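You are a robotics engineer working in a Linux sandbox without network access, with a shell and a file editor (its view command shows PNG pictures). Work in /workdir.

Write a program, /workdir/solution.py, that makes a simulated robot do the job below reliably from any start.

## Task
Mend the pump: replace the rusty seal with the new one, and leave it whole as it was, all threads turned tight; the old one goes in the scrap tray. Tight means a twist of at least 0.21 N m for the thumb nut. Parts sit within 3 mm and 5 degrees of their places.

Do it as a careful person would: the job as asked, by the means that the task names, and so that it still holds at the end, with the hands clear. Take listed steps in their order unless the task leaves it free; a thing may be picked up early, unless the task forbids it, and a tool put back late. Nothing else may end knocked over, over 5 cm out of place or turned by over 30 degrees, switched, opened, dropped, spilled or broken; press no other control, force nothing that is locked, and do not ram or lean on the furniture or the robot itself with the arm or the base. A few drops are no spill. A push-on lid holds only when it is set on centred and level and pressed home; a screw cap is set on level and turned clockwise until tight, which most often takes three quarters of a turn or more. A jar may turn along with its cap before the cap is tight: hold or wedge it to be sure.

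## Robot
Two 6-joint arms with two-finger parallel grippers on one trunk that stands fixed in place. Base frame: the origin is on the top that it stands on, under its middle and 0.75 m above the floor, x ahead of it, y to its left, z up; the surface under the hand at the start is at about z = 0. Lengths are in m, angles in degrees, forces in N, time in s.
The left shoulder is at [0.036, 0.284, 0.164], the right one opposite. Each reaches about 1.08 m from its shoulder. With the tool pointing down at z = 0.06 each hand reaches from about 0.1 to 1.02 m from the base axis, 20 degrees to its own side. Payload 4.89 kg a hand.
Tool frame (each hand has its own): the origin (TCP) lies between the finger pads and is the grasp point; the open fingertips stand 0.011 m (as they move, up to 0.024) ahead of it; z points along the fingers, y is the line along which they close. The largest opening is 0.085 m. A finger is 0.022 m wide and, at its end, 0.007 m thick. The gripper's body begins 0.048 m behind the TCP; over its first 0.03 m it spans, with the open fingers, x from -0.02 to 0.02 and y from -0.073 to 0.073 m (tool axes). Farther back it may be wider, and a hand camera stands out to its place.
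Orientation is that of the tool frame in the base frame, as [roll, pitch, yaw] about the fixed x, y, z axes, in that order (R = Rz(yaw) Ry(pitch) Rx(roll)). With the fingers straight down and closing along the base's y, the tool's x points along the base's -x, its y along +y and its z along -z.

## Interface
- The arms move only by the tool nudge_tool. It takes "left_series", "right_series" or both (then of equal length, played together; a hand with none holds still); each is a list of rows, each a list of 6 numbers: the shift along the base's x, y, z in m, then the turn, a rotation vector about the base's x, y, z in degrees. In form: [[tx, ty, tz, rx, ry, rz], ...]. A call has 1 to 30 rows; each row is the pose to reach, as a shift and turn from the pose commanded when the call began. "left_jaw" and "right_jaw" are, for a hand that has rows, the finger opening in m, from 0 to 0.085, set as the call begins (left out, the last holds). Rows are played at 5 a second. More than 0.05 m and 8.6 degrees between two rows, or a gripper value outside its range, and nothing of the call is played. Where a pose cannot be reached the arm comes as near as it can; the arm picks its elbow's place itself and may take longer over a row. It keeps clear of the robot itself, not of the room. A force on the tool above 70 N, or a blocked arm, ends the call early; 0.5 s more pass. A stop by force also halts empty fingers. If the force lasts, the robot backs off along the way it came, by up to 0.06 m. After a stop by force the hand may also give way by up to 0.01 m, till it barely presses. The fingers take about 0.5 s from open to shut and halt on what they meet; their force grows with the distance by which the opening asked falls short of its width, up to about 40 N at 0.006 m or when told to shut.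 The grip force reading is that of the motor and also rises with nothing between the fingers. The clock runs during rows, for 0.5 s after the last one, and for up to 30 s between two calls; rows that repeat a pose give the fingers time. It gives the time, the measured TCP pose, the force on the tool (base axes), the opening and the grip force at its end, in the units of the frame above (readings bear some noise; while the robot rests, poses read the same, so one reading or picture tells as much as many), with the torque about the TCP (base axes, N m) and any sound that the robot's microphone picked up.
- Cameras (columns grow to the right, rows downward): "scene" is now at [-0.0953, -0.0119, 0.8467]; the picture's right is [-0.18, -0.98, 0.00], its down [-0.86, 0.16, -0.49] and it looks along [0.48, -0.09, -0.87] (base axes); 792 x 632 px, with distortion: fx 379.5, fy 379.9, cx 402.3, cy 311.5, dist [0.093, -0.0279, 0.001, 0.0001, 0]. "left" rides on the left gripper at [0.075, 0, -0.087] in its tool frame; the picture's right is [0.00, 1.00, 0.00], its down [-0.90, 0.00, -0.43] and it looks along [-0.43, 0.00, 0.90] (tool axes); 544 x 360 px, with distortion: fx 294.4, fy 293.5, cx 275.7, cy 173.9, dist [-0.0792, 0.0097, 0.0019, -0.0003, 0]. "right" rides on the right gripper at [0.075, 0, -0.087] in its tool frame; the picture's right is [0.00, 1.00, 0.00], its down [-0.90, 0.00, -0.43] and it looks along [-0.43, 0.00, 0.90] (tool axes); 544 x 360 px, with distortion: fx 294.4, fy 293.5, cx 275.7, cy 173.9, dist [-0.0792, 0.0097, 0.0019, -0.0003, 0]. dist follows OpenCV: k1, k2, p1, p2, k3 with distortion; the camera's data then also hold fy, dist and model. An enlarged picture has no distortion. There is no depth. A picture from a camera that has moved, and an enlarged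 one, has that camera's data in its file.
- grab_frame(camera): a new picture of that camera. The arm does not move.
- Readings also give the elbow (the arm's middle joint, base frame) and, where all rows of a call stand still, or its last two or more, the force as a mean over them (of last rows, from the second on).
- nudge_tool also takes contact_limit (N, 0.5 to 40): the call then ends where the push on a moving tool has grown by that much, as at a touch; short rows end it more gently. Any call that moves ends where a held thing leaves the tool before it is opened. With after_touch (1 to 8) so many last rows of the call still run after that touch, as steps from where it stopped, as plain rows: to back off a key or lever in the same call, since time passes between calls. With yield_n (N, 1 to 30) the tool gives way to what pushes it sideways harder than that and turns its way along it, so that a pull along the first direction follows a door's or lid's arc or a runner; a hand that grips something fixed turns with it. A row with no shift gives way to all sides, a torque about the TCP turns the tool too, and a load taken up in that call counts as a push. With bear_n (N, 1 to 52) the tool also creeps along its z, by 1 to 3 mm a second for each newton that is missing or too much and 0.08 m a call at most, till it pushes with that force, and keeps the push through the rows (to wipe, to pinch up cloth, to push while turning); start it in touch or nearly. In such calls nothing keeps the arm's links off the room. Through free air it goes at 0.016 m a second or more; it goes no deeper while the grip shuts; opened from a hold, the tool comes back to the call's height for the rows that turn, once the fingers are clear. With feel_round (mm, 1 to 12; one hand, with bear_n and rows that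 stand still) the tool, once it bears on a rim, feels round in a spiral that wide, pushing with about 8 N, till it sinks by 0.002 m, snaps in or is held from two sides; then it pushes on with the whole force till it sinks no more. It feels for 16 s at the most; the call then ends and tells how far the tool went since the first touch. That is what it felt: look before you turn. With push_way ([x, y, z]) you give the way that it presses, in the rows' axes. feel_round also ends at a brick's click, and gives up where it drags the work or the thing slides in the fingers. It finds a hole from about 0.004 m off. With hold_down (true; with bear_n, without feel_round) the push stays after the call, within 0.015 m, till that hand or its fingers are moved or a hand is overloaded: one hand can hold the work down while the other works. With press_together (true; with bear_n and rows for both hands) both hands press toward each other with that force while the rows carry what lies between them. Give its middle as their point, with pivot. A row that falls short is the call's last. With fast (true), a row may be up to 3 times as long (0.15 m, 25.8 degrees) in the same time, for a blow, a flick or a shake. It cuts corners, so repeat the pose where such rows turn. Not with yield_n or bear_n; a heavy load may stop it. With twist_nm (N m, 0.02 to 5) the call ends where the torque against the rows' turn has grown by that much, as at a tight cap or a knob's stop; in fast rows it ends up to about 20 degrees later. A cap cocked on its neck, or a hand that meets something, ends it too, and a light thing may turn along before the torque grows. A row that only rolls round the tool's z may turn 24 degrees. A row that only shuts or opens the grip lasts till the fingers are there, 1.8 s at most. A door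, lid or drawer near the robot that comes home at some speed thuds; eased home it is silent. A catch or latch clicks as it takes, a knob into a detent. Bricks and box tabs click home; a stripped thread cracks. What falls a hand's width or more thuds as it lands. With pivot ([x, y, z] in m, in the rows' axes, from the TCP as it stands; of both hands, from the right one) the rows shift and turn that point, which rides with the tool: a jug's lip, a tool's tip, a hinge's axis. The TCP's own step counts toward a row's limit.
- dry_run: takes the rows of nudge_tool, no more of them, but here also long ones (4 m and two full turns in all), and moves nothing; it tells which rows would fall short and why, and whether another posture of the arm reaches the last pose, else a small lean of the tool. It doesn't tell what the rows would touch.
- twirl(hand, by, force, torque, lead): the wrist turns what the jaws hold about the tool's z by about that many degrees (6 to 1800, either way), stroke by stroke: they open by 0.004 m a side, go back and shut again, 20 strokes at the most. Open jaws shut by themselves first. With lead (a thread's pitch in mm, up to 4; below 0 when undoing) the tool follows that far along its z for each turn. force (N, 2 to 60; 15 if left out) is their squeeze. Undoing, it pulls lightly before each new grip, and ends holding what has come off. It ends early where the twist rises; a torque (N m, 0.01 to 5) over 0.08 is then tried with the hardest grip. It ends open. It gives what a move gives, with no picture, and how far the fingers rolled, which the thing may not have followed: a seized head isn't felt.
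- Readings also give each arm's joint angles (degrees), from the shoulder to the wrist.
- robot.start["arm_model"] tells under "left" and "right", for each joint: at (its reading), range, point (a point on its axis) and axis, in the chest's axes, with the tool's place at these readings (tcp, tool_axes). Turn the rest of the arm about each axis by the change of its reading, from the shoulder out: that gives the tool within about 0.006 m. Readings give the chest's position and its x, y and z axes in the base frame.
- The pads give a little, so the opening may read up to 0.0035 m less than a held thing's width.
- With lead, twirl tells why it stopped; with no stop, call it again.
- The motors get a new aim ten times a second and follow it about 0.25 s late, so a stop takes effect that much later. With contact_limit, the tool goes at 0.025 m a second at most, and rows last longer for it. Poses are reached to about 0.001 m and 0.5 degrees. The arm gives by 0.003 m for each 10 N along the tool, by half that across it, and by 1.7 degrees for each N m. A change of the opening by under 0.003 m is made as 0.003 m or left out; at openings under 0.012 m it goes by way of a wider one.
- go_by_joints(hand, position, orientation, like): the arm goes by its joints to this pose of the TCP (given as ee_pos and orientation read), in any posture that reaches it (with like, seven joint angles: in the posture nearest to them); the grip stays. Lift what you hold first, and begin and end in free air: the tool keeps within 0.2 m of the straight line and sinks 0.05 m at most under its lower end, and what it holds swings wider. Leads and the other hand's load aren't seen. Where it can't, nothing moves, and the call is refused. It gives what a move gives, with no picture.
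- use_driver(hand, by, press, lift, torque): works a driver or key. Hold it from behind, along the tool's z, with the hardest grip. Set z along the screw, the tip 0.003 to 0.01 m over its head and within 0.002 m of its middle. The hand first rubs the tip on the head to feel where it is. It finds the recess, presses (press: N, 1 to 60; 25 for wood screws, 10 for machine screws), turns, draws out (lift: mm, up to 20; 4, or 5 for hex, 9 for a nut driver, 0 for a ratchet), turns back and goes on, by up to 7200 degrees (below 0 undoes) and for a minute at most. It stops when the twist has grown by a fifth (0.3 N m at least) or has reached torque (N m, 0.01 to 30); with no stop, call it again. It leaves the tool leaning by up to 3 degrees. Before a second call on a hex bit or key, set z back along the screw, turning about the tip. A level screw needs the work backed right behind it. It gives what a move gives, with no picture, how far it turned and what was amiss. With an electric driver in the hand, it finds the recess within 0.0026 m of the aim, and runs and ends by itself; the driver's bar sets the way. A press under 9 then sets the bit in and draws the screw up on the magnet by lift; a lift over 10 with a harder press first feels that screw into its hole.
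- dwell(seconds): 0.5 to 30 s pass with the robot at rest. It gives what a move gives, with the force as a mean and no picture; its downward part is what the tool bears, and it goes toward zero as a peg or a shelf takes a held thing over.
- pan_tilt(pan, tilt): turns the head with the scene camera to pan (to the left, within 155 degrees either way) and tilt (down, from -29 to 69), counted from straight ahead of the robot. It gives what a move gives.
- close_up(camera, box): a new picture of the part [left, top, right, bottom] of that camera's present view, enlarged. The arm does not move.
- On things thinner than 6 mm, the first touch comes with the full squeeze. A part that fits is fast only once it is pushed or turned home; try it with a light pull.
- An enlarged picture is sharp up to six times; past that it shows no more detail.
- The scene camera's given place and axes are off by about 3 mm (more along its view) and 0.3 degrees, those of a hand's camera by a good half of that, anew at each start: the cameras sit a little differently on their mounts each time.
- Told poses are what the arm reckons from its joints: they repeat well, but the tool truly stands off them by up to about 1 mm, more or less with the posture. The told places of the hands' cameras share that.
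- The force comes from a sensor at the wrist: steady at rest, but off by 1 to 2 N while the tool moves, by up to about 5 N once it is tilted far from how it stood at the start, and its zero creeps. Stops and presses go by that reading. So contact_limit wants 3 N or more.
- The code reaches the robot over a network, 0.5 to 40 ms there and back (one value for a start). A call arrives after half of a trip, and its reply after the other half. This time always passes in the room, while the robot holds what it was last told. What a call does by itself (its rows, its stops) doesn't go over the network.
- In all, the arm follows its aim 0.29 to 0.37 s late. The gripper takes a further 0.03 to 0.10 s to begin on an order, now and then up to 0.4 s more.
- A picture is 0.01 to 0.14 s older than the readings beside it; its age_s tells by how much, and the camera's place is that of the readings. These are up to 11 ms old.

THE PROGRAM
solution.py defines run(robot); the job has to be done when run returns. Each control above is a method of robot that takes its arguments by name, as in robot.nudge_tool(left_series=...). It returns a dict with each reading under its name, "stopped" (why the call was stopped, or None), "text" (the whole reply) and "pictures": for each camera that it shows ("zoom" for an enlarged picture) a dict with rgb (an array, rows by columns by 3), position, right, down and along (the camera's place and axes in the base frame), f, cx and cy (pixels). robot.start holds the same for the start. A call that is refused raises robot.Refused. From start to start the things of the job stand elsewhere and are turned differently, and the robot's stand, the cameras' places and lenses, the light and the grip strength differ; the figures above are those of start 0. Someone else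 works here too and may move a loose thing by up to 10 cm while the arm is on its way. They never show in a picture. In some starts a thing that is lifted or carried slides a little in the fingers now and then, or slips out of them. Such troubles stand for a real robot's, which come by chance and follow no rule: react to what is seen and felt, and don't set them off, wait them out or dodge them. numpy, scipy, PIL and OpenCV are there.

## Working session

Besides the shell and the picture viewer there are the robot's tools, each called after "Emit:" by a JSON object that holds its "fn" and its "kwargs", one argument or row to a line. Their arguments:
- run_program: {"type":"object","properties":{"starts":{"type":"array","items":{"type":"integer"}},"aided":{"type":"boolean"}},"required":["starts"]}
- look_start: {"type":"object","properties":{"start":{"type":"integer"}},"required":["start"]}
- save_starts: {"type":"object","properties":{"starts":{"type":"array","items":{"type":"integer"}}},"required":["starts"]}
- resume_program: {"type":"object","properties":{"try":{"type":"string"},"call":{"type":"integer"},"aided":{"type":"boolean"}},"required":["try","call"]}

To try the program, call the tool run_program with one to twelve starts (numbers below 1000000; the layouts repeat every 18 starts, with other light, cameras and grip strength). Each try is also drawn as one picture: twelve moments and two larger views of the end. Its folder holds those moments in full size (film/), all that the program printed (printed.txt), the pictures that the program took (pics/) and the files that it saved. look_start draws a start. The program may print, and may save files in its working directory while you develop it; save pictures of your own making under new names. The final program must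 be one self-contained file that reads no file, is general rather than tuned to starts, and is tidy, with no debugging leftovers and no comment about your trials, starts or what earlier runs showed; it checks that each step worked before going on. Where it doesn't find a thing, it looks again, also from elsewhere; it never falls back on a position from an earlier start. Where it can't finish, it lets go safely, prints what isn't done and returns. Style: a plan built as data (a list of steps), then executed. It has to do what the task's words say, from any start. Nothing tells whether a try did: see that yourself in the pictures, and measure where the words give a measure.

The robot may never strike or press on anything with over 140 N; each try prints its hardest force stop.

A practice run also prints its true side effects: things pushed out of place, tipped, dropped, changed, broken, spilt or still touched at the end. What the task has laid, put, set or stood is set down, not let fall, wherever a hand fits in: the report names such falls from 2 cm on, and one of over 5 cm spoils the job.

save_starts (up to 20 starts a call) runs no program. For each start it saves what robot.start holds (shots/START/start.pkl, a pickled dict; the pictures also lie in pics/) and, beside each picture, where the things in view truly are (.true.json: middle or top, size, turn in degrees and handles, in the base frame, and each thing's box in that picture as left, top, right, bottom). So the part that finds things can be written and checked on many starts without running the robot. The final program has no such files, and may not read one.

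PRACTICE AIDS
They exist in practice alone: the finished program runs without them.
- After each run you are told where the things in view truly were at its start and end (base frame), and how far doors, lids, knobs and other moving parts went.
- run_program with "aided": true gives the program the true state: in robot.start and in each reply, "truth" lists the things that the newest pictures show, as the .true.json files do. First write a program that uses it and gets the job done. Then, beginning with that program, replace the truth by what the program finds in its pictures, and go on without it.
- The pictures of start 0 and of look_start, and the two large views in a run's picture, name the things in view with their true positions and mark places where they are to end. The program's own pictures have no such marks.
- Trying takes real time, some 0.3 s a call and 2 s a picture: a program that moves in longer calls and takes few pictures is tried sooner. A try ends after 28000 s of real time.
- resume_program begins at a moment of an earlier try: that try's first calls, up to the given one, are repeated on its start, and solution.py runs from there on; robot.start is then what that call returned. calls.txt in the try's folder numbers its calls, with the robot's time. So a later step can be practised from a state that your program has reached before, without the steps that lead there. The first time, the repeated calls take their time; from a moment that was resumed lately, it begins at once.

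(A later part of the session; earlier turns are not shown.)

Emit:
{"fn": "run_program", "kwargs": {
  "starts": [0,2,3,4,5,7,11,14,16,19,30,33],
  "aided": true
}}

```text
start 0: the program ran to its end; ended at 100 s after 335 calls; force stops 0; side effects: none; picture: runs/011_start0/film.png
truly, at the start (base frame, m): new seal middle [0.097, -0.118, 0.006], turned -12.0 degrees; diffuser plate middle [0.145, 0.1, 0.158], turned -90.0 degrees; pump cover middle [0.154, 0.1, 0.176], turned -90.0 degrees; shaft cap middle [0.145, 0.1, 0.165], turned -90.0 degrees; thumb nut middle [0.207, 0.1, 0.169], turned -90.0 degrees; thumb nut middle [0.114, 0.154, 0.169], turned -90.0 degrees; thumb nut middle [0.114, 0.046, 0.169], turned -90.0 degrees; pump scrap top [0.155, -0.23, 0.004], turned -90.0 degrees; spares box middle [0.505, -0.34, 0.035], turned -96.0 degrees; leaflet middle [0.357, 0.308, 0.133], turned -88.0 degrees
truly, at the end (base frame, m): new seal middle [0.097, -0.118, 0.006], turned -12.0 degrees; diffuser plate middle [0.145, 0.1, 0.158], turned -90.0 degrees; pump cover middle [0.154, 0.1, 0.176], turned -90.0 degrees; shaft cap middle [0.145, 0.1, 0.165], turned -90.0 degrees; thumb nut middle [0.207, 0.1, 0.169], turned -90.0 degrees; thumb nut middle [0.114, 0.154, 0.169], turned -90.0 degrees; thumb nut middle [0.114, 0.046, 0.169], turned -90.0 degrees; pump scrap top [0.155, -0.23, 0.004], turned -90.0 degrees; scrap tray middle [0.155, -0.23, 0.014], turned -90.0 degrees; spare pump motor middle [0.146, 0.089, 0.09], turned -90.0 degrees
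unscrew nut 1: there is no clear way for the arm
unscrew nut 1: there is no clear way for the arm
unscrew nut 1: there is no clear way for the arm
unscrew nut 1: there is no clear way for the arm
unscrew nut 1: there is no clear way for the arm
unscrew nut 1: there is no clear way for the arm
Not done: unscrew nut 1; unscrew nut 2; unscrew nut 3; take off the cover; take out the diffuser; pull off the shaft cap; take out the impeller; put the rusty seal in the scrap tray; fit the new seal; fit the impeller; press on the shaft cap; fit the diffuser; fit the cover; screw nut 1 tight; screw nut 2 tight; screw nut 3 tight; draw the hand clear.

start 2: the program ran to its end; ended at 62 s after 300 calls; force stops 0; side effects: none; picture: runs/011_start2/film.png
truly, at the start (base frame, m): new seal middle [0.088, 0.171, 0.006], turned -123.0 degrees; diffuser plate middle [0.195, 0.1, 0.158], turned -90.0 degrees; pump cover middle [0.204, 0.1, 0.176], turned -90.0 degrees; shaft cap middle [0.195, 0.1, 0.165], turned -90.0 degrees; thumb nut middle [0.257, 0.1, 0.169], turned -90.0 degrees; thumb nut middle [0.164, 0.154, 0.169], turned -90.0 degrees; thumb nut middle [0.164, 0.046, 0.169], turned -90.0 degrees; spare pump motor middle [0.196, 0.089, 0.09], turned -90.0 degrees; leaflet middle [0.422, 0.36, 0.133], turned -94.0 degrees; scrap tray middle [0.167, -0.083, 0.014], turned -124.0 degrees
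truly, at the end (base frame, m): new seal middle [0.088, 0.171, 0.006], turned -123.0 degrees; diffuser plate middle [0.195, 0.1, 0.158], turned -90.0 degrees; pump cover middle [0.204, 0.1, 0.176], turned -90.0 degrees; shaft cap middle [0.195, 0.1, 0.165], turned -90.0 degrees; thumb nut middle [0.257, 0.1, 0.169], turned -90.0 degrees; thumb nut middle [0.164, 0.154, 0.169], turned -90.0 degrees; thumb nut middle [0.164, 0.046, 0.169], turned -90.0 degrees; spare pump motor middle [0.196, 0.089, 0.09], turned -90.0 degrees; scrap tray middle [0.167, -0.083, 0.014], turned -124.0 degrees; leaflet middle [0.422, 0.36, 0.133], turned -94.0 degrees
unscrew nut 1: there is no clear way for the arm
unscrew nut 1: there is no clear way for the arm
unscrew nut 1: there is no clear way for the arm
unscrew nut 1: there is no clear way for the arm
unscrew nut 1: there is no clear way for the arm
unscrew nut 1: there is no clear way for the arm
Not done: unscrew nut 1; unscrew nut 2; unscrew nut 3; take off the cover; take out the diffuser; pull off the shaft cap; take out the impeller; put the rusty seal in the scrap tray; fit the new seal; fit the impeller; press on the shaft cap; fit the diffuser; fit the cover; screw nut 1 tight; screw nut 2 tight; screw nut 3 tight; draw the hand clear.

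start 3: the program ran to its end; ended at 95 s after 284 calls; force stops 0; side effects: none; picture: runs/011_start3/film.png
truly, at the start (base frame, m): new seal middle [0.344, 0.208, 0.006], turned 106.0 degrees; pump cover middle [0.204, 0.15, 0.176], turned -90.0 degrees; shaft cap middle [0.195, 0.15, 0.165], turned -90.0 degrees; thumb nut middle [0.257, 0.15, 0.169], turned -90.0 degrees; thumb nut middle [0.164, 0.204, 0.169], turned -90.0 degrees; thumb nut middle [0.164, 0.096, 0.169], turned -90.0 degrees; pump scrap top [0.089, -0.119, 0.004], turned 14.0 degrees; spare pump motor middle [0.196, 0.139, 0.09], turned -90.0 degrees; leaflet middle [0.5, 0.313, 0.133], turned -89.0 degrees
truly, at the end (base frame, m): new seal middle [0.344, 0.208, 0.006], turned 106.0 degrees; pump cover middle [0.204, 0.15, 0.176], turned -90.0 degrees; shaft cap middle [0.195, 0.15, 0.165], turned -90.0 degrees; thumb nut middle [0.257, 0.15, 0.169], turned -90.0 degrees; thumb nut middle [0.164, 0.204, 0.169], turned -90.0 degrees; thumb nut middle [0.164, 0.096, 0.169], turned -90.0 degrees; pump scrap top [0.089, -0.119, 0.004], turned 14.0 degrees; spare pump motor middle [0.196, 0.139, 0.09], turned -90.0 degrees; leaflet middle [0.5, 0.313, 0.133], turned -89.0 degrees; scrap tray middle [0.089, -0.119, 0.014], turned 14.0 degrees
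unscrew nut 1: there is no clear way for the arm
unscrew nut 1: there is no clear way for the arm
unscrew nut 1: there is no clear way for the arm
unscrew nut 1: there is no clear way for the arm
unscrew nut 1: there is no clear way for the arm
unscrew nut 1: there is no clear way for the arm
Not done: unscrew nut 1; unscrew nut 2; unscrew nut 3; take off the cover; take out the diffuser; pull off the shaft cap; take out the impeller; put the rusty seal in the scrap tray; fit the new seal; fit the impeller; press on the shaft cap; fit the diffuser; fit the cover; screw nut 1 tight; screw nut 2 tight; screw nut 3 tight; draw the hand clear.

start 4: the program ran to its end; ended at 65 s after 300 calls; force stops 0; side effects: none; picture: runs/011_start4/film.png
truly, at the start (base frame, m): new seal middle [0.258, -0.096, 0.006], turned 155.0 degrees; diffuser plate middle [0.195, 0.1, 0.158], turned -90.0 degrees; pump cover middle [0.204, 0.1, 0.176], turned -90.0 degrees; shaft cap middle [0.195, 0.1, 0.165], turned -90.0 degrees; thumb nut middle [0.257, 0.1, 0.169], turned -90.0 degrees; thumb nut middle [0.164, 0.154, 0.169], turned -90.0 degrees; thumb nut middle [0.164, 0.046, 0.169], turned -90.0 degrees; pump scrap top [0.205, -0.23, 0.004], turned -90.0 degrees; leaflet middle [0.466, 0.287, 0.133], turned -71.0 degrees
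truly, at the end (base frame, m): new seal middle [0.258, -0.096, 0.006], turned 155.0 degrees; diffuser plate middle [0.195, 0.1, 0.158], turned -90.0 degrees; pump cover middle [0.204, 0.1, 0.176], turned -90.0 degrees; shaft cap middle [0.195, 0.1, 0.165], turned -90.0 degrees; thumb nut middle [0.257, 0.1, 0.169], turned -90.0 degrees; thumb nut middle [0.164, 0.154, 0.169], turned -90.0 degrees; thumb nut middle [0.164, 0.046, 0.169], turned -90.0 degrees; pump scrap top [0.205, -0.23, 0.004], turned -90.0 degrees; spare pump motor middle [0.196, 0.089, 0.09], turned -90.0 degrees; leaflet middle [0.466, 0.287, 0.133], turned -71.0 degrees; scrap tray middle [0.205, -0.23, 0.014], turned -90.0 degrees
unscrew nut 1: there is no clear way for the arm
unscrew nut 1: there is no clear way for the arm
unscrew nut 1: there is no clear way for the arm
unscrew nut 1: there is no clear way for the arm
unscrew nut 1: there is no clear way for the arm
unscrew nut 1: there is no clear way for the arm
Not done: unscrew nut 1; unscrew nut 2; unscrew nut 3; take off the cover; take out the diffuser; pull off the shaft cap; take out the impeller; put the rusty seal in the scrap tray; fit the new seal; fit the impeller; press on the shaft cap; fit the diffuser; fit the cover; screw nut 1 tight; screw nut 2 tight; screw nut 3 tight; draw the hand clear.

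start 5: the program ran to its end; ended at 65 s after 300 calls; force stops 0; side effects: none; picture: runs/011_start5/film.png
truly, at the start (base frame, m): new seal middle [0.031, -0.206, 0.006], turned -1.0 degrees; diffuser plate middle [0.195, 0.1, 0.158], turned -90.0 degrees; pump cover middle [0.204, 0.1, 0.176], turned -90.0 degrees; shaft cap middle [0.195, 0.1, 0.165], turned -90.0 degrees; thumb nut middle [0.257, 0.1, 0.169], turned -90.0 degrees; thumb nut middle [0.164, 0.154, 0.169], turned -90.0 degrees; thumb nut middle [0.164, 0.046, 0.169], turned -90.0 degrees; pump scrap top [0.215, -0.095, 0.004], turned -32.0 degrees; leaflet middle [0.467, 0.293, 0.133], turned -88.0 degrees; spares box middle [0.555, -0.34, 0.035], turned -96.0 degrees
truly, at the end (base frame, m): new seal middle [0.031, -0.206, 0.006], turned -1.0 degrees; diffuser plate middle [0.195, 0.1, 0.158], turned -90.0 degrees; pump cover middle [0.204, 0.1, 0.176], turned -90.0 degrees; shaft cap middle [0.195, 0.1, 0.165], turned -90.0 degrees; thumb nut middle [0.257, 0.1, 0.169], turned -90.0 degrees; thumb nut middle [0.164, 0.154, 0.169], turned -90.0 degrees; thumb nut middle [0.164, 0.046, 0.169], turned -90.0 degrees; pump scrap top [0.215, -0.095, 0.004], turned -32.0 degrees; spare pump motor middle [0.196, 0.089, 0.09], turned -90.0 degrees; scrap tray middle [0.215, -0.095, 0.014], turned -32.0 degrees; leaflet middle [0.467, 0.293, 0.133], turned -88.0 degrees
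unscrew nut 1: there is no clear way for the arm
unscrew nut 1: there is no clear way for the arm
unscrew nut 1: there is no clear way for the arm
unscrew nut 1: there is no clear way for the arm
unscrew nut 1: there is no clear way for the arm
unscrew nut 1: there is no clear way for the arm
Not done: unscrew nut 1; unscrew nut 2; unscrew nut 3; take off the cover; take out the diffuser; pull off the shaft cap; take out the impeller; put the rusty seal in the scrap tray; fit the new seal; fit the impeller; press on the shaft cap; fit the diffuser; fit the cover; screw nut 1 tight; screw nut 2 tight; screw nut 3 tight; draw the hand clear.

start 7: the program ran to its end; ended at 105 s after 336 calls; force stops 0; side effects: none; picture: runs/011_start7/film.png
truly, at the start (base frame, m): new seal middle [0.064, -0.064, 0.006], turned 81.0 degrees; diffuser plate middle [0.195, 0.1, 0.158], turned -90.0 degrees; pump cover middle [0.204, 0.1, 0.176], turned -90.0 degrees; shaft cap middle [0.195, 0.1, 0.165], turned -90.0 degrees; thumb nut middle [0.257, 0.1, 0.169], turned -90.0 degrees; thumb nut middle [0.164, 0.154, 0.169], turned -90.0 degrees; thumb nut middle [0.164, 0.046, 0.169], turned -90.0 degrees; pump scrap top [0.205, -0.23, 0.004], turned -90.0 degrees; leaflet middle [0.46, 0.359, 0.133], turned -75.0 degrees; spares box middle [0.555, -0.34, 0.035], turned -96.0 degrees
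truly, at the end (base frame, m): new seal middle [0.064, -0.064, 0.006], turned 81.0 degrees; diffuser plate middle [0.195, 0.1, 0.158], turned -90.0 degrees; pump cover middle [0.204, 0.1, 0.176], turned -90.0 degrees; shaft cap middle [0.195, 0.1, 0.165], turned -90.0 degrees; thumb nut middle [0.257, 0.1, 0.169], turned -90.0 degrees; thumb nut middle [0.164, 0.154, 0.169], turned -90.0 degrees; thumb nut middle [0.164, 0.046, 0.169], turned -90.0 degrees; pump scrap top [0.205, -0.23, 0.004], turned -90.0 degrees; spare pump motor middle [0.196, 0.089, 0.09], turned -90.0 degrees; scrap tray middle [0.205, -0.23, 0.014], turned -90.0 degrees
unscrew nut 1: there is no clear way for the arm
unscrew nut 1: there is no clear way for the arm
unscrew nut 1: there is no clear way for the arm
unscrew nut 1: there is no clear way for the arm
unscrew nut 1: there is no clear way for the arm
unscrew nut 1: there is no clear way for the arm
Not done: unscrew nut 1; unscrew nut 2; unscrew nut 3; take off the cover; take out the diffuser; pull off the shaft cap; take out the impeller; put the rusty seal in the scrap tray; fit the new seal; fit the impeller; press on the shaft cap; fit the diffuser; fit the cover; screw nut 1 tight; screw nut 2 tight; screw nut 3 tight; draw the hand clear.

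start 11: the program ran to its end; ended at 70 s after 300 calls; force stops 0; side effects: none; picture: runs/011_start11/film.png
truly, at the start (base frame, m): new seal middle [0.385, 0.012, 0.006], turned 63.0 degrees; pump cover middle [0.154, 0.05, 0.176], turned -90.0 degrees; thumb nut middle [0.207, 0.05, 0.169], turned -90.0 degrees; thumb nut middle [0.114, 0.104, 0.169], turned -90.0 degrees; thumb nut middle [0.114, -0.004, 0.169], turned -90.0 degrees; leaflet middle [0.374, 0.328, 0.133], turned -91.0 degrees
truly, at the end (base frame, m): new seal middle [0.385, 0.012, 0.006], turned 63.0 degrees; diffuser plate middle [0.145, 0.05, 0.158], turned -90.0 degrees; pump cover middle [0.154, 0.05, 0.176], turned -90.0 degrees; shaft cap middle [0.145, 0.05, 0.165], turned -90.0 degrees; thumb nut middle [0.207, 0.05, 0.169], turned -90.0 degrees; thumb nut middle [0.114, 0.104, 0.169], turned -90.0 degrees; thumb nut middle [0.114, -0.004, 0.169], turned -90.0 degrees; pump scrap top [0.003, -0.227, 0.004], turned 42.0 degrees; spare pump motor middle [0.146, 0.039, 0.09], turned -90.0 degrees; scrap tray middle [0.003, -0.227, 0.014], turned 42.0 degrees; leaflet middle [0.374, 0.328, 0.133], turned -91.0 degrees
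unscrew nut 1: there is no clear way for the arm
unscrew nut 1: there is no clear way for the arm
unscrew nut 1: there is no clear way for the arm
unscrew nut 1: there is no clear way for the arm
unscrew nut 1: there is no clear way for the arm
unscrew nut 1: there is no clear way for the arm
Not done: unscrew nut 1; unscrew nut 2; unscrew nut 3; take off the cover; take out the diffuser; pull off the shaft cap; take out the impeller; put the rusty seal in the scrap tray; fit the new seal; fit the impeller; press on the shaft cap; fit the diffuser; fit the cover; screw nut 1 tight; screw nut 2 tight; screw nut 3 tight; draw the hand clear.

start 14: the program ran to its end; ended at 63 s after 300 calls; force stops 0; side effects: none; picture: runs/011_start14/film.png
truly, at the start (base frame, m): new seal middle [-0.002, -0.194, 0.006], turned -136.0 degrees; pump cover middle [0.154, 0.0, 0.176], turned -90.0 degrees; thumb nut middle [0.207, 0.0, 0.169], turned -90.0 degrees; thumb nut middle [0.114, 0.054, 0.169], turned -90.0 degrees; thumb nut middle [0.114, -0.054, 0.169], turned -90.0 degrees; spares box middle [0.505, -0.44, 0.035], turned -96.0 degrees
truly, at the end (base frame, m): new seal middle [-0.002, -0.194, 0.006], turned -136.0 degrees; diffuser plate middle [0.145, 0.0, 0.158], turned -90.0 degrees; pump cover middle [0.154, 0.0, 0.176], turned -90.0 degrees; shaft cap middle [0.145, 0.0, 0.165], turned -90.0 degrees; thumb nut middle [0.207, 0.0, 0.169], turned -90.0 degrees; thumb nut middle [0.114, 0.054, 0.169], turned -90.0 degrees; thumb nut middle [0.114, -0.054, 0.169], turned -90.0 degrees; pump scrap top [0.205, -0.174, 0.004], turned 66.0 degrees; spare pump motor middle [0.146, -0.011, 0.09], turned -90.0 degrees; scrap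 tray middle [0.205, -0.174, 0.014], turned 66.0 degrees; leaflet middle [0.372, 0.36, 0.133], turned -100.0 degrees
unscrew nut 1: there is no clear way for the arm
unscrew nut 1: there is no clear way for the arm
unscrew nut 1: there is no clear way for the arm
unscrew nut 1: there is no clear way for the arm
unscrew nut 1: there is no clear way for the arm
unscrew nut 1: there is no clear way for the arm
Not done: unscrew nut 1; unscrew nut 2; unscrew nut 3; take off the cover; take out the diffuser; pull off the shaft cap; take out the impeller; put the rusty seal in the scrap tray; fit the new seal; fit the impeller; press on the shaft cap; fit the diffuser; fit the cover; screw nut 1 tight; screw nut 2 tight; screw nut 3 tight; draw the hand clear.

start 16: the program ran to its end; ended at 101 s after 338 calls; force stops 0; side effects: none; picture: runs/011_start16/film.png
truly, at the start (base frame, m): new seal middle [0.072, 0.093, 0.006], turned 169.0 degrees; pump cover middle [0.204, 0.05, 0.176], turned -90.0 degrees; thumb nut middle [0.257, 0.05, 0.169], turned -90.0 degrees; thumb nut middle [0.164, 0.104, 0.169], turned -90.0 degrees; thumb nut middle [0.164, -0.004, 0.169], turned -90.0 degrees; pump scrap top [0.205, -0.28, 0.004], turned -90.0 degrees; leaflet middle [0.423, 0.216, 0.133], turned -92.0 degrees
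truly, at the end (base frame, m): new seal middle [0.072, 0.093, 0.006], turned 169.0 degrees; pump cover middle [0.204, 0.05, 0.176], turned -90.0 degrees; thumb nut middle [0.257, 0.05, 0.169], turned -90.0 degrees; thumb nut middle [0.164, 0.104, 0.169], turned -90.0 degrees; pump scrap top [0.205, -0.28, 0.004], turned -90.0 degrees; spare pump motor middle [0.196, 0.039, 0.09], turned -90.0 degrees; leaflet middle [0.423, 0.216, 0.133], turned -92.0 degrees; scrap tray middle [0.205, -0.28, 0.014], turned -90.0 degrees
unscrew nut 1: there is no clear way for the arm
unscrew nut 1: there is no clear way for the arm
unscrew nut 1: there is no clear way for the arm
unscrew nut 1: there is no clear way for the arm
unscrew nut 1: there is no clear way for the arm
unscrew nut 1: there is no clear way for the arm
Not done: unscrew nut 1; unscrew nut 2; unscrew nut 3; take off the cover; take out the diffuser; pull off the shaft cap; take out the impeller; put the rusty seal in the scrap tray; fit the new seal; fit the impeller; press on the shaft cap; fit the diffuser; fit the cover; screw nut 1 tight; screw nut 2 tight; screw nut 3 tight; draw the hand clear.

start 19: the program ran to its end; ended at 75 s after 287 calls; force stops 0; side effects: none; picture: runs/011_start19/film.png
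truly, at the start (base frame, m): new seal middle [0.258, -0.127, 0.006], turned 113.0 degrees; pump cover middle [0.204, 0.05, 0.176], turned -90.0 degrees; shaft cap middle [0.195, 0.05, 0.165], turned -90.0 degrees; thumb nut middle [0.257, 0.05, 0.169], turned -90.0 degrees; thumb nut middle [0.164, 0.104, 0.169], turned -90.0 degrees; thumb nut middle [0.164, -0.004, 0.169], turned -90.0 degrees; pump scrap top [0.205, -0.28, 0.004], turned -90.0 degrees; spares box middle [0.555, -0.39, 0.035], turned -96.0 degrees; leaflet middle [0.43, 0.355, 0.133], turned -91.0 degrees; spare pump motor middle [0.196, 0.039, 0.09], turned -90.0 degrees; scrap tray middle [0.205, -0.28, 0.014], turned -90.0 degrees
truly, at the end (base frame, m): new seal middle [0.258, -0.127, 0.006], turned 113.0 degrees; diffuser plate middle [0.195, 0.05, 0.158], turned -90.0 degrees; pump cover middle [0.204, 0.05, 0.176], turned -90.0 degrees; shaft cap middle [0.195, 0.05, 0.165], turned -90.0 degrees; thumb nut middle [0.257, 0.05, 0.169], turned -90.0 degrees; thumb nut middle [0.164, 0.104, 0.169], turned -90.0 degrees; thumb nut middle [0.164, -0.004, 0.169], turned -90.0 degrees; pump scrap top [0.205, -0.28, 0.004], turned -90.0 degrees
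unscrew nut 1: there is no clear way for the arm
unscrew nut 1: there is no clear way for the arm
unscrew nut 1: there is no clear way for the arm
unscrew nut 1: there is no clear way for the arm
unscrew nut 1: there is no clear way for the arm
unscrew nut 1: there is no clear way for the arm
Not done: unscrew nut 1; unscrew nut 2; unscrew nut 3; take off the cover; take out the diffuser; pull off the shaft cap; take out the impeller; put the rusty seal in the scrap tray; fit the new seal; fit the impeller; press on the shaft cap; fit the diffuser; fit the cover; screw nut 1 tight; screw nut 2 tight; screw nut 3 tight; draw the hand clear.

start 30: the program ran to its end; ended at 60 s after 300 calls; force stops 0; side effects: none; picture: runs/011_start30/film.png
truly, at the start (base frame, m): new seal middle [0.075, 0.145, 0.006], turned 147.0 degrees; pump cover middle [0.204, 0.1, 0.176], turned -90.0 degrees; thumb nut middle [0.164, 0.154, 0.169], turned -90.0 degrees; thumb nut middle [0.164, 0.046, 0.169], turned -90.0 degrees; pump scrap top [0.205, -0.23, 0.004], turned -90.0 degrees; leaflet middle [0.432, 0.371, 0.133], turned -78.0 degrees
truly, at the end (base frame, m): new seal middle [0.075, 0.145, 0.006], turned 147.0 degrees; diffuser plate middle [0.195, 0.1, 0.158], turned -90.0 degrees; pump cover middle [0.204, 0.1, 0.176], turned -90.0 degrees; shaft cap middle [0.195, 0.1, 0.165], turned -90.0 degrees; thumb nut middle [0.257, 0.1, 0.169], turned -90.0 degrees; thumb nut middle [0.164, 0.154, 0.169], turned -90.0 degrees; thumb nut middle [0.164, 0.046, 0.169], turned -90.0 degrees; pump scrap top [0.205, -0.23, 0.004], turned -90.0 degrees; spare pump motor middle [0.196, 0.089, 0.09], turned -90.0 degrees; leaflet middle [0.432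, 0.371, 0.133], turned -78.0 degrees; scrap tray middle [0.205, -0.23, 0.014], turned -90.0 degrees
unscrew nut 1: there is no clear way for the arm
unscrew nut 1: there is no clear way for the arm
unscrew nut 1: there is no clear way for the arm
unscrew nut 1: there is no clear way for the arm
unscrew nut 1: there is no clear way for the arm
unscrew nut 1: there is no clear way for the arm
Not done: unscrew nut 1; unscrew nut 2; unscrew nut 3; take off the cover; take out the diffuser; pull off the shaft cap; take out the impeller; put the rusty seal in the scrap tray; fit the new seal; fit the impeller; press on the shaft cap; fit the diffuser; fit the cover; screw nut 1 tight; screw nut 2 tight; screw nut 3 tight; draw the hand clear.

start 33: the program ran to its end; ended at 107 s after 338 calls; force stops 0; side effects: none; picture: runs/011_start33/film.png
truly, at the start (base frame, m): new seal middle [0.216, -0.006, 0.006], turned 140.0 degrees; pump cover middle [0.204, 0.15, 0.176], turned -90.0 degrees; shaft cap middle [0.195, 0.15, 0.165], turned -90.0 degrees; thumb nut middle [0.257, 0.15, 0.169], turned -90.0 degrees; thumb nut middle [0.164, 0.204, 0.169], turned -90.0 degrees; thumb nut middle [0.164, 0.096, 0.169], turned -90.0 degrees; pump scrap top [0.077, -0.146, 0.004], turned -166.0 degrees; leaflet middle [0.427, 0.461, 0.133], turned -73.0 degrees; spares box middle [0.555, -0.29, 0.035], turned -96.0 degrees
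truly, at the end (base frame, m): new seal middle [0.216, -0.006, 0.006], turned 140.0 degrees; pump cover middle [0.204, 0.15, 0.176], turned -90.0 degrees; shaft cap middle [0.195, 0.15, 0.165], turned -90.0 degrees; thumb nut middle [0.257, 0.15, 0.169], turned -90.0 degrees; thumb nut middle [0.164, 0.204, 0.169], turned -90.0 degrees; thumb nut middle [0.164, 0.096, 0.169], turned -90.0 degrees; pump scrap top [0.077, -0.146, 0.004], turned -166.0 degrees; spare pump motor middle [0.196, 0.139, 0.09], turned -90.0 degrees; scrap tray middle [0.077, -0.146, 0.014], turned -166.0 degrees
unscrew nut 1: there is no clear way for the arm
unscrew nut 1: there is no clear way for the arm
unscrew nut 1: there is no clear way for the arm
unscrew nut 1: there is no clear way for the arm
unscrew nut 1: there is no clear way for the arm
unscrew nut 1: there is no clear way for the arm
Not done: unscrew nut 1; unscrew nut 2; unscrew nut 3; take off the cover; take out the diffuser; pull off the shaft cap; take out the impeller; put the rusty seal in the scrap tray; fit the new seal; fit the impeller; press on the shaft cap; fit the diffuser; fit the cover; screw nut 1 tight; screw nut 2 tight; screw nut 3 tight; draw the hand clear.
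```

```bash
cd /workdir; cut -c1-260 runs/011_start4/log.txt | uniq -c | head -70
```

```text
      1 STEP swing the left arm aside
      1   #1 t=5(10s) l nudge n=20 {} | p [0.1994, 0.9006, 0.45] o [-179.8, 0.2, -150.6] F [0.5, 0.2, -0.1] T [-0.04, 0.07, 0.0] gap 0.0851 0.1 q6 -60.0
      1 STEP find the pump and the scrap tray
      1   #4 t=8(8s) r nudge n=14 {} | p [0.2503, -0.0302, 0.4434] o [-179.8, 0.1, 109.7] F [0.4, -0.7, 0.2] T [0.13, 0.05, 0.01] gap 0.0851 0.1 q6 116.2
      1   #5 t=9(4s) r nudge n=2 {'right_jaw': 0.085} | p [0.2505, -0.0301, 0.4303] o [-179.8, 0.0, 109.8] F [-0.2, -0.1, 0.3] T [0.04, -0.04, 0.01] gap 0.0851 0.0 q6 116.2
      1   #6 picture 1 grab_frame {'camera': 'right'}
      1   #9 t=13(7s) r nudge n=13 {} | p [0.25, -0.0298, 0.4298] o [179.8, -0.2, -159.7] F [0.6, 0.4, 0.5] T [-0.04, 0.12, 0.02] gap 0.0851 0.1 q6 25.6
      1   #10 picture 2 grab_frame {'camera': 'right'}
      1   #13 t=16(7s) r nudge n=13 {} | p [0.25, -0.0299, 0.43] o [179.7, -0.1, -70.2] F [0.2, 0.6, 0.1] T [-0.07, 0.04, 0.0] gap 0.0851 0.0 q6 -63.8
      1   #14 picture 3 grab_frame {'camera': 'right'}
      1   #17 t=19(7s) r nudge n=13 {} | p [0.25, -0.0299, 0.4301] o [-179.8, 0.2, 19.9] F [0.0, 0.0, 0.2] T [0.01, 0.04, -0.01] gap 0.0851 0.0 q6 -154.0
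      1   #18 picture 4 grab_frame {'camera': 'right'}
      1    tray True ([206.0, -234.0, 0.0], 88.0)
      1    pump True [195.6, 100.5] yaw -0.82 share 0.53 n 3480 views 4 
      1   #21 t=25(4s) r nudge n=6 {} | p [0.1955, 0.1002, 0.4302] o [-180.0, -0.2, 0.1] F [0.3, 0.2, -0.2] T [-0.02, 0.04, 0.0] gap 0.0851 0.0 q6 -119.1
      1   #22 t=26(3s) r nudge n=5 {'right_jaw': 0.085} | p [0.1959, 0.1004, 0.3001] o [-180.0, -0.2, 0.2] F [-0.2, 0.2, 0.3] T [-0.04, -0.03, 0.02] gap 0.0851 0.1 q6 -119.2
      1   #23 picture 5 close_up {'camera': 'right', 'box': [136, 45, 415, 230]}
      1   #26 t=30(8s) r nudge n=17 {} | p [0.1958, 0.1002, 0.2998] o [-179.8, 0.2, -120.0] F [-0.5, -0.2, 0.0] T [0.02, -0.06, 0.01] gap 0.0851 0.0 q6 1.0
      1   #27 picture 6 close_up {'camera': 'right', 'box': [137, 44, 417, 229]}
      1   #30 t=34(8s) r nudge n=16 {} | p [0.1956, 0.1007, 0.2999] o [179.8, 0.3, 120.0] F [0.1, -0.4, -0.1] T [0.05, 0.03, 0.0] gap 0.0851 0.0 q6 121.2
      1   #31 picture 7 close_up {'camera': 'right', 'box': [135, 44, 415, 229]}
      1   #34 t=37(4s) r nudge n=9 {} | p [0.1956, 0.1008, 0.2998] o [-179.9, 0.0, -179.7] F [-0.1, 0.1, -0.3] T [-0.02, -0.02, 0.01] gap 0.0851 0.0 q6 60.8
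      1   #35 t=38(5s) r nudge n=3 {'right_jaw': 0.085} | p [0.1949, 0.1005, 0.2249] o [-179.9, 0.0, -179.8] F [-0.3, 0.1, 0.2] T [-0.01, -0.04, 0.03] gap 0.0851 0.0 q6 60.9
      1   #36 picture 8 close_up {'camera': 'right', 'box': [79, 49, 473, 309]}
      1   #39 t=42(8s) r nudge n=16 {} | p [0.1955, 0.1005, 0.2247] o [179.9, 0.0, -60.1] F [-0.7, -0.1, -0.1] T [0.02, -0.1, 0.01] gap 0.0851 0.1 q6 -58.9
      1   #40 picture 9 close_up {'camera': 'right', 'box': [78, 47, 473, 309]}
      1   #43 t=46(6s) r nudge n=15 {} | p [0.1955, 0.1007, 0.2252] o [179.8, 0.1, 48.7] F [-0.2, 0.1, -0.4] T [0.0, -0.03, 0.01] gap 0.0851 0.1 q6 -167.6
      1   #44 picture 10 close_up {'camera': 'right', 'box': [79, 47, 473, 308]}
      1    pump True [194.8, 99.6] yaw -0.12 share 0.84 n 9296 views 10 mount [1.3, 0.1, -0.7] [-0.18  0.11  0.07]
      1    pump True [194.8, 99.6] yaw -0.11 share 0.77 n 5829 views 6 
      1    pump True [194.8, 99.6] yaw -0.12 share 0.76 n 9290 views 10 mount [0.0, 0.0, 0.1] [ 0.01 -0.01 -0.  ]
      1    pump True [194.8, 99.6] yaw -0.12 share 0.78 n 5826 views 6 
      1    sightings new seal [[257.5, -95.5, 10.0], [-189.5, 594.5, 10.0], [632.5, -257.5, 10.0]]
      1    SLOW sightings 6
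      1    confirm new seal True [257.1, -96.5, 0.0] tilt 0.0 yaw 0.0 share 0.92 n 629 col 0.43 TRUE [0.258, -0.096, 0.006] tilt 0 yaw 155.0
      1 STEP unscrew nut 1
     10   dry row 17, 18, 19, 20, 21, 22, 23, 24, 25, 26, 27, 28, 29, 30 (row 17: joint 6 at its end (1 is at the shoulder); short by 0.002 m and 168.0 degrees; ano
     10   dry row 17, 18, 19, 20, 21, 22, 23, 24, 25, 26, 27, 28, 29, 30 (row 17: joint 6 at its end (1 is at the shoulder); short by 0.005 m and 183.0 degrees; ano
     10   dry row 17, 18, 19, 20, 21, 22, 23, 24, 25, 26, 27, 28, 29, 30 (row 17: joint 6 at its end (1 is at the shoulder); short by 0.002 m and 168.0 degrees; ano
     10   dry row 17, 18, 19, 20, 21, 22, 23, 24, 25, 26, 27, 28, 29, 30 (row 17: joint 6 at its end (1 is at the shoulder); short by 0.005 m and 183.0 degrees; ano
      1 PRINT unscrew nut 1: there is no clear way for the arm
      1 STEP unscrew nut 1
     10   dry row 17, 18, 19, 20, 21, 22, 23, 24, 25, 26, 27, 28, 29, 30 (row 17: joint 6 at its end (1 is at the shoulder); short by 0.002 m and 168.0 degrees; ano
     10   dry row 17, 18, 19, 20, 21, 22, 23, 24, 25, 26, 27, 28, 29, 30 (row 17: joint 6 at its end (1 is at the shoulder); short by 0.005 m and 183.0 degrees; ano
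     10   dry row 17, 18, 19, 20, 21, 22, 23, 24, 25, 26, 27, 28, 29, 30 (row 17: joint 6 at its end (1 is at the shoulder); short by 0.002 m and 168.0 degrees; ano
     10   dry row 17, 18, 19, 20, 21, 22, 23, 24, 25, 26, 27, 28, 29, 30 (row 17: joint 6 at its end (1 is at the shoulder); short by 0.005 m and 183.0 degrees; ano
      1 PRINT unscrew nut 1: there is no clear way for the arm
      1 STEP unscrew nut 1
     10   dry row 17, 18, 19, 20, 21, 22, 23, 24, 25, 26, 27, 28, 29, 30 (row 17: joint 6 at its end (1 is at the shoulder); short by 0.002 m and 168.0 degrees; ano
     10   dry row 17, 18, 19, 20, 21, 22, 23, 24, 25, 26, 27, 28, 29, 30 (row 17: joint 6 at its end (1 is at the shoulder); short by 0.005 m and 183.0 degrees; ano
     10   dry row 17, 18, 19, 20, 21, 22, 23, 24, 25, 26, 27, 28, 29, 30 (row 17: joint 6 at its end (1 is at the shoulder); short by 0.002 m and 168.0 degrees; ano
     10   dry row 17, 18, 19, 20, 21, 22, 23, 24, 25, 26, 27, 28, 29, 30 (row 17: joint 6 at its end (1 is at the shoulder); short by 0.005 m and 183.0 degrees; ano
      1 PRINT unscrew nut 1: there is no clear way for the arm
      1 STEP unscrew nut 1
     10   dry row 17, 18, 19, 20, 21, 22, 23, 24, 25, 26, 27, 28, 29, 30 (row 17: joint 6 at its end (1 is at the shoulder); short by 0.002 m and 168.0 degrees; ano
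     10   dry row 17, 18, 19, 20, 21, 22, 23, 24, 25, 26, 27, 28, 29, 30 (row 17: joint 6 at its end (1 is at the shoulder); short by 0.005 m and 183.0 degrees; ano
     10   dry row 17, 18, 19, 20, 21, 22, 23, 24, 25, 26, 27, 28, 29, 30 (row 17: joint 6 at its end (1 is at the shoulder); short by 0.002 m and 168.0 degrees; ano
     10   dry row 17, 18, 19, 20, 21, 22, 23, 24, 25, 26, 27, 28, 29, 30 (row 17: joint 6 at its end (1 is at the shoulder); short by 0.005 m and 183.0 degrees; ano
      1 PRINT unscrew nut 1: there is no clear way for the arm
      1 STEP unscrew nut 1
     10   dry row 17, 18, 19, 20, 21, 22, 23, 24, 25, 26, 27, 28, 29, 30 (row 17: joint 6 at its end (1 is at the shoulder); short by 0.002 m and 168.0 degrees; ano
     10   dry row 17, 18, 19, 20, 21, 22, 23, 24, 25, 26, 27, 28, 29, 30 (row 17: joint 6 at its end (1 is at the shoulder); short by 0.005 m and 183.0 degrees; ano
     10   dry row 17, 18, 19, 20, 21, 22, 23, 24, 25, 26, 27, 28, 29, 30 (row 17: joint 6 at its end (1 is at the shoulder); short by 0.002 m and 168.0 degrees; ano
     10   dry row 17, 18, 19, 20, 21, 22, 23, 24, 25, 26, 27, 28, 29, 30 (row 17: joint 6 at its end (1 is at the shoulder); short by 0.005 m and 183.0 degrees; ano
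      1 PRINT unscrew nut 1: there is no clear way for the arm
      1 STEP unscrew nut 1
     10   dry row 17, 18, 19, 20, 21, 22, 23, 24, 25, 26, 27, 28, 29, 30 (row 17: joint 6 at its end (1 is at the shoulder); short by 0.002 m and 168.0 degrees; ano
     10   dry row 17, 18, 19, 20, 21, 22, 23, 24, 25, 26, 27, 28, 29, 30 (row 17: joint 6 at its end (1 is at the shoulder); short by 0.005 m and 183.0 degrees; ano
     10   dry row 17, 18, 19, 20, 21, 22, 23, 24, 25, 26, 27, 28, 29, 30 (row 17: joint 6 at its end (1 is at the shoulder); short by 0.002 m and 168.0 degrees; ano
     10   dry row 17, 18, 19, 20, 21, 22, 23, 24, 25, 26, 27, 28, 29, 30 (row 17: joint 6 at its end (1 is at the shoulder); short by 0.005 m and 183.0 degrees; ano
```

```bash
cd /workdir; for r in runs/011_*; do echo "== $r"; grep -E "confirm|sightings|tray|mount|SLOW|REFUSED|STOP" $r/log.txt | grep -v STEP| cut -c1-170; done
```

```text
== runs/011_start0
   tray True ([154.0, -234.0, 0.0], 92.0)
   pump True [145.3, 99.1] yaw -0.17 share 0.83 n 9161 views 10 mount [-1.0, 0.6, -0.4] [-0.07  0.33  0.1 ]
   pump True [145.3, 99.1] yaw -0.18 share 0.74 n 9157 views 10 mount [0.0, 0.1, 0.3] [ 0.03 -0.01 -0.  ]
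   sightings new seal [[95.5, -119.5, 10.0], [392.5, -608.5, 10.0], [590.5, -266.5, 10.0]]
   confirm new seal False [95.3, -119.9, 0.0] tilt 0.0 yaw 0.0 share 0.82 n 490 col 0.35 TRUE [0.097, -0.118, 0.006] tilt 0 yaw -12.0
   confirm new seal False [392.3, -610.7, 0.0] tilt 0.0 yaw 0.0 share 0.60 n 155 col 0.00 TRUE [0.097, -0.118, 0.006] tilt 0 yaw -12.0
   confirm new seal False [589.1, -265.9, 0.0] tilt 0.0 yaw -0.0 share 0.54 n 187 col 0.17 TRUE [0.097, -0.118, 0.006] tilt 0 yaw -12.0
   sightings new seal []
   sightings new seal [[98.5, -119.5, 10.0], [590.5, -263.5, 10.0], [-189.5, 564.5, 10.0]]
   confirm new seal True [96.7, -118.6, 0.0] tilt 0.0 yaw 0.1 share 0.58 n 474 col 0.75 TRUE [0.097, -0.118, 0.006] tilt 0 yaw -12.0
PRINT Not done: unscrew nut 1; unscrew nut 2; unscrew nut 3; take off the cover; take out the diffuser; pull off the shaft cap; take out the impeller; put the rusty seal 
== runs/011_start11
   tray True ([2.0, -230.0, 0.0], 43.99999999999999)
   pump True [144.9, 49.6] yaw -0.01 share 0.84 n 9398 views 10 mount [-0.5, -0.3, -0.0] [-0.01  0.11  0.03]
   pump True [144.9, 49.6] yaw -0.01 share 0.76 n 9391 views 10 mount [0.1, 0.0, 0.1] [ 0.01 -0.04 -0.02]
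   sightings new seal [[383.5, 9.5, 10.0], [-3.5, -422.5, 10.0], [71.5, -500.5, 10.0]]
   confirm new seal True [385.7, 11.0, 0.0] tilt 0.0 yaw -0.0 share 0.88 n 487 col 0.48 TRUE [0.385, 0.012, 0.006] tilt 0 yaw 63.0
PRINT Not done: unscrew nut 1; unscrew nut 2; unscrew nut 3; take off the cover; take out the diffuser; pull off the shaft cap; take out the impeller; put the rusty seal 
== runs/011_start14
   tray True ([206.0, -174.0, 0.0], 68.00000000000001)
   pump True [144.5, 0.1] yaw 0.13 share 0.84 n 9425 views 10 mount [0.5, -1.2, -0.5] [-0.09  0.23 -0.2 ]
   pump True [144.6, 0.1] yaw 0.13 share 0.75 n 9418 views 10 mount [0.1, -0.0, 0.0] [-0.01 -0.02 -0.01]
   sightings new seal [[-0.5, -194.5, 10.0], [578.5, -353.5, 10.0], [50.5, -527.5, 10.0]]
   confirm new seal True [-2.7, -194.4, 0.0] tilt 0.0 yaw 0.0 share 0.74 n 486 col 0.48 TRUE [-0.002, -0.194, 0.006] tilt 0 yaw -136.0
PRINT Not done: unscrew nut 1; unscrew nut 2; unscrew nut 3; take off the cover; take out the diffuser; pull off the shaft cap; take out the impeller; put the rusty seal 
== runs/011_start16
   tray True ([206.0, -278.0, 0.0], 92.0)
   pump True [194.8, 50.2] yaw 0.02 share 0.84 n 9412 views 10 mount [0.4, 0.3, 1.2] [-0.15  0.26  0.11]
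   pump True [194.9, 50.2] yaw 0.02 share 0.76 n 9414 views 10 mount [0.1, 0.0, 0.1] [ 0.01 -0.03 -0.  ]
   sightings new seal [[74.5, 93.5, 10.0], [638.5, -296.5, 10.0], [-189.5, 567.5, 10.0]]
   confirm new seal False [70.9, 94.2, 0.0] tilt 0.0 yaw 0.0 share 0.79 n 289 col 0.33 TRUE [0.072, 0.093, 0.006] tilt 0 yaw 169.0
   confirm new seal False [639.0, -296.2, 0.0] tilt 0.0 yaw 0.0 share 0.45 n 157 col 0.06 TRUE [0.072, 0.093, 0.006] tilt 0 yaw 169.0
   confirm new seal False [-190.0, 565.4, 0.0] tilt 0.0 yaw -0.0 share 0.39 n 155 col 0.23 TRUE [0.072, 0.093, 0.006] tilt 0 yaw 169.0
   sightings new seal []
   sightings new seal [[74.5, 93.5, 10.0], [638.5, -302.5, 10.0], [-189.5, 567.5, 10.0]]
   confirm new seal True [71.5, 93.3, 0.0] tilt 0.0 yaw -0.0 share 0.73 n 470 col 0.69 TRUE [0.072, 0.093, 0.006] tilt 0 yaw 169.0
PRINT Not done: unscrew nut 1; unscrew nut 2; unscrew nut 3; take off the cover; take out the diffuser; pull off the shaft cap; take out the impeller; put the rusty seal 
== runs/011_start19
   tray True ([206.0, -278.0, 0.0], 88.0)
   pump True [195.4, 50.5] yaw 0.08 share 0.85 n 9378 views 10 mount [-1.3, 2.6, -1.4] [-0.16  0.2  -0.11]
   pump True [195.4, 50.5] yaw 0.08 share 0.77 n 9374 views 10 mount [0.1, 0.0, 0.1] [ 0.01 -0.04 -0.02]
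   sightings new seal [[260.5, -125.5, 10.0], [629.5, -689.5, 10.0], [-147.5, 612.5, 10.0]]
   confirm new seal True [258.8, -127.1, 0.0] tilt 0.0 yaw 0.0 share 0.91 n 637 col 0.41 TRUE [0.258, -0.127, 0.006] tilt 0 yaw 113.0
PRINT Not done: unscrew nut 1; unscrew nut 2; unscrew nut 3; take off the cover; take out the diffuser; pull off the shaft cap; take out the impeller; put the rusty seal 
== runs/011_start2
   tray True ([170.0, -82.0, 0.0], 56.0)
   pump True [194.9, 100.0] yaw 0.02 share 0.83 n 9306 views 10 mount [-1.0, 0.9, -1.0] [-0.18 -0.05  0.02]
   pump True [195.0, 100.0] yaw 0.03 share 0.74 n 9297 views 10 mount [0.0, 0.0, 0.0] [ 0.01 -0.02 -0.01]
   sightings new seal [[86.5, 171.5, 10.0], [635.5, -254.5, 10.0], [-189.5, 594.5, 10.0]]
   confirm new seal True [86.9, 172.2, 0.0] tilt 0.0 yaw -0.0 share 0.83 n 231 col 0.40 TRUE [0.088, 0.171, 0.006] tilt 0 yaw -123.0
PRINT Not done: unscrew nut 1; unscrew nut 2; unscrew nut 3; take off the cover; take out the diffuser; pull off the shaft cap; take out the impeller; put the rusty seal 
== runs/011_start3
   tray True ([86.0, -118.0, 0.0], 12.0)
   pump True [194.2, 149.8] yaw -0.05 share 0.81 n 9087 views 10 mount [-0.1, -0.1, -3.6] [-0.02  0.17 -0.  ]
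   pump True [194.2, 149.8] yaw -0.04 share 0.71 n 9081 views 10 mount [0.0, 0.1, -0.0] [ 0.02 -0.01 -0.  ]
   sightings new seal [[341.5, 207.5, 10.0], [50.5, -545.5, 10.0], [-189.5, 603.5, 10.0]]
   confirm new seal False [343.7, 208.6, 0.0] tilt 0.0 yaw -0.0 share 0.82 n 322 col 0.38 TRUE [0.344, 0.208, 0.006] tilt 0 yaw 106.0
   confirm new seal False [49.2, -544.1, 0.0] tilt 0.0 yaw -0.0 share 0.47 n 83 col 0.10 TRUE [0.344, 0.208, 0.006] tilt 0 yaw 106.0
   confirm new seal False [-190.8, 601.8, 0.0] tilt 0.0 yaw 0.0 share 0.23 n 145 col 0.27 TRUE [0.344, 0.208, 0.006] tilt 0 yaw 106.0
   sightings new seal []
   sightings new seal [[344.5, 207.5, 10.0], [65.5, -509.5, 10.0], [86.5, -473.5, 10.0]]
   confirm new seal True [343.5, 207.5, 0.0] tilt 0.0 yaw 0.0 share 0.74 n 473 col 0.73 TRUE [0.344, 0.208, 0.006] tilt 0 yaw 106.0
PRINT Not done: unscrew nut 1; unscrew nut 2; unscrew nut 3; take off the cover; take out the diffuser; pull off the shaft cap; take out the impeller; put the rusty seal 
== runs/011_start30
   tray True ([206.0, -230.0, 0.0], 88.0)
   pump True [194.9, 100.1] yaw -0.01 share 0.82 n 9307 views 10 mount [1.7, -0.3, -1.5] [-0.21  0.1   0.08]
   pump True [194.9, 100.1] yaw 0.00 share 0.73 n 9308 views 10 mount [0.1, 0.0, 0.0] [-0.   -0.03 -0.01]
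   sightings new seal [[77.5, 144.5, 10.0], [128.4, 84.6, 134.0], [140.4, 66.6, 168.0]]
   confirm new seal True [74.0, 146.9, 0.0] tilt 0.0 yaw 0.0 share 0.81 n 340 col 0.44 TRUE [0.075, 0.145, 0.006] tilt 0 yaw 147.0
PRINT Not done: unscrew nut 1; unscrew nut 2; unscrew nut 3; take off the cover; take out the diffuser; pull off the shaft cap; take out the impeller; put the rusty seal 
== runs/011_start33
   tray True ([78.0, -146.0, 0.0], 15.999999999999996)
   pump True [195.3, 150.0] yaw 0.12 share 0.82 n 9065 views 10 mount [0.3, 0.2, -0.5] [-0.18  0.01 -0.02]
   pump True [195.3, 150.0] yaw 0.11 share 0.72 n 9060 views 10 mount [0.1, 0.1, 0.1] [ 0.02 -0.03 -0.01]
   sightings new seal [[218.5, -5.5, 10.0], [74.5, -494.5, 10.0], [101.5, 354.5, 10.0]]
   confirm new seal False [217.4, -6.6, 0.0] tilt 0.0 yaw -0.0 share 0.91 n 612 col 0.37 TRUE [0.216, -0.006, 0.006] tilt 0 yaw 140.0
   confirm new seal False [69.5, -493.7, 0.0] tilt 0.0 yaw -0.0 share 0.47 n 90 col 0.28 TRUE [0.216, -0.006, 0.006] tilt 0 yaw 140.0
   confirm new seal False [102.6, 352.2, 0.0] tilt 0.0 yaw 0.0 share 0.44 n 330 col 0.00 TRUE [0.216, -0.006, 0.006] tilt 0 yaw 140.0
   sightings new seal []
   sightings new seal [[218.5, -5.5, 10.0], [-90.5, 465.5, 10.0], [101.5, 354.5, 10.0]]
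   confirm new seal True [216.9, -6.4, 0.0] tilt 0.0 yaw 0.0 share 0.68 n 455 col 0.74 TRUE [0.216, -0.006, 0.006] tilt 0 yaw 140.0
PRINT Not done: unscrew nut 1; unscrew nut 2; unscrew nut 3; take off the cover; take out the diffuser; pull off the shaft cap; take out the impeller; put the rusty seal 
== runs/011_start4
   tray True ([206.0, -234.0, 0.0], 88.0)
   pump True [194.8, 99.6] yaw -0.12 share 0.84 n 9296 views 10 mount [1.3, 0.1, -0.7] [-0.18  0.11  0.07]
   pump True [194.8, 99.6] yaw -0.12 share 0.76 n 9290 views 10 mount [0.0, 0.0, 0.1] [ 0.01 -0.01 -0.  ]
   sightings new seal [[257.5, -95.5, 10.0], [-189.5, 594.5, 10.0], [632.5, -257.5, 10.0]]
   SLOW sightings 6
   confirm new seal True [257.1, -96.5, 0.0] tilt 0.0 yaw 0.0 share 0.92 n 629 col 0.43 TRUE [0.258, -0.096, 0.006] tilt 0 yaw 155.0
PRINT Not done: unscrew nut 1; unscrew nut 2; unscrew nut 3; take off the cover; take out the diffuser; pull off the shaft cap; take out the impeller; put the rusty seal 
== runs/011_start5
   tray True ([218.0, -94.0, 0.0], 148.0)
   pump True [194.9, 100.3] yaw 0.05 share 0.84 n 9300 views 10 mount [0.5, 0.0, -1.0] [-0.21  0.11  0.07]
   pump True [195.0, 100.3] yaw 0.05 share 0.76 n 9293 views 10 mount [0.1, 0.0, 0.0] [ 0.01 -0.03 -0.02]
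   sightings new seal [[32.5, -203.5, 10.0], [71.5, -488.5, 10.0], [-90.5, 447.5, 10.0]]
   confirm new seal True [30.8, -204.9, 0.0] tilt 0.0 yaw 0.0 share 0.80 n 484 col 0.46 TRUE [0.031, -0.206, 0.006] tilt 0 yaw -1.0
PRINT Not done: unscrew nut 1; unscrew nut 2; unscrew nut 3; take off the cover; take out the diffuser; pull off the shaft cap; take out the impeller; put the rusty seal 
== runs/011_start7
   tray True ([206.0, -230.0, 0.0], 88.0)
   pump True [195.0, 99.8] yaw 0.08 share 0.83 n 9292 views 10 mount [-0.4, 0.3, -1.0] [-0.16  0.22  0.  ]
   pump True [195.0, 99.8] yaw 0.08 share 0.74 n 9289 views 10 mount [0.0, 0.1, 0.2] [ 0.02 -0.02 -0.01]
   sightings new seal [[65.5, -62.5, 10.0], [635.5, -257.5, 10.0], [-189.5, 588.5, 10.0]]
   confirm new seal False [62.6, -64.4, 0.0] tilt 0.0 yaw 0.0 share 0.82 n 488 col 0.20 TRUE [0.064, -0.064, 0.006] tilt 0 yaw 81.0
   confirm new seal False [636.4, -258.9, 0.0] tilt 0.0 yaw -0.0 share 0.44 n 158 col 0.04 TRUE [0.064, -0.064, 0.006] tilt 0 yaw 81.0
   confirm new seal False [-189.3, 588.9, 0.0] tilt 0.0 yaw -0.0 share 0.36 n 155 col 0.22 TRUE [0.064, -0.064, 0.006] tilt 0 yaw 81.0
   sightings new seal []
   sightings new seal [[65.5, -62.5, 10.0], [638.5, -257.5, 10.0], [62.5, -521.5, 10.0]]
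   SLOW sightings 6
   confirm new seal True [63.9, -64.0, 0.0] tilt 0.0 yaw -0.1 share 0.74 n 455 col 0.70 TRUE [0.064, -0.064, 0.006] tilt 0 yaw 81.0
PRINT Not done: unscrew nut 1; unscrew nut 2; unscrew nut 3; take off the cover; take out the diffuser; pull off the shaft cap; take out the impeller; put the rusty seal 
```

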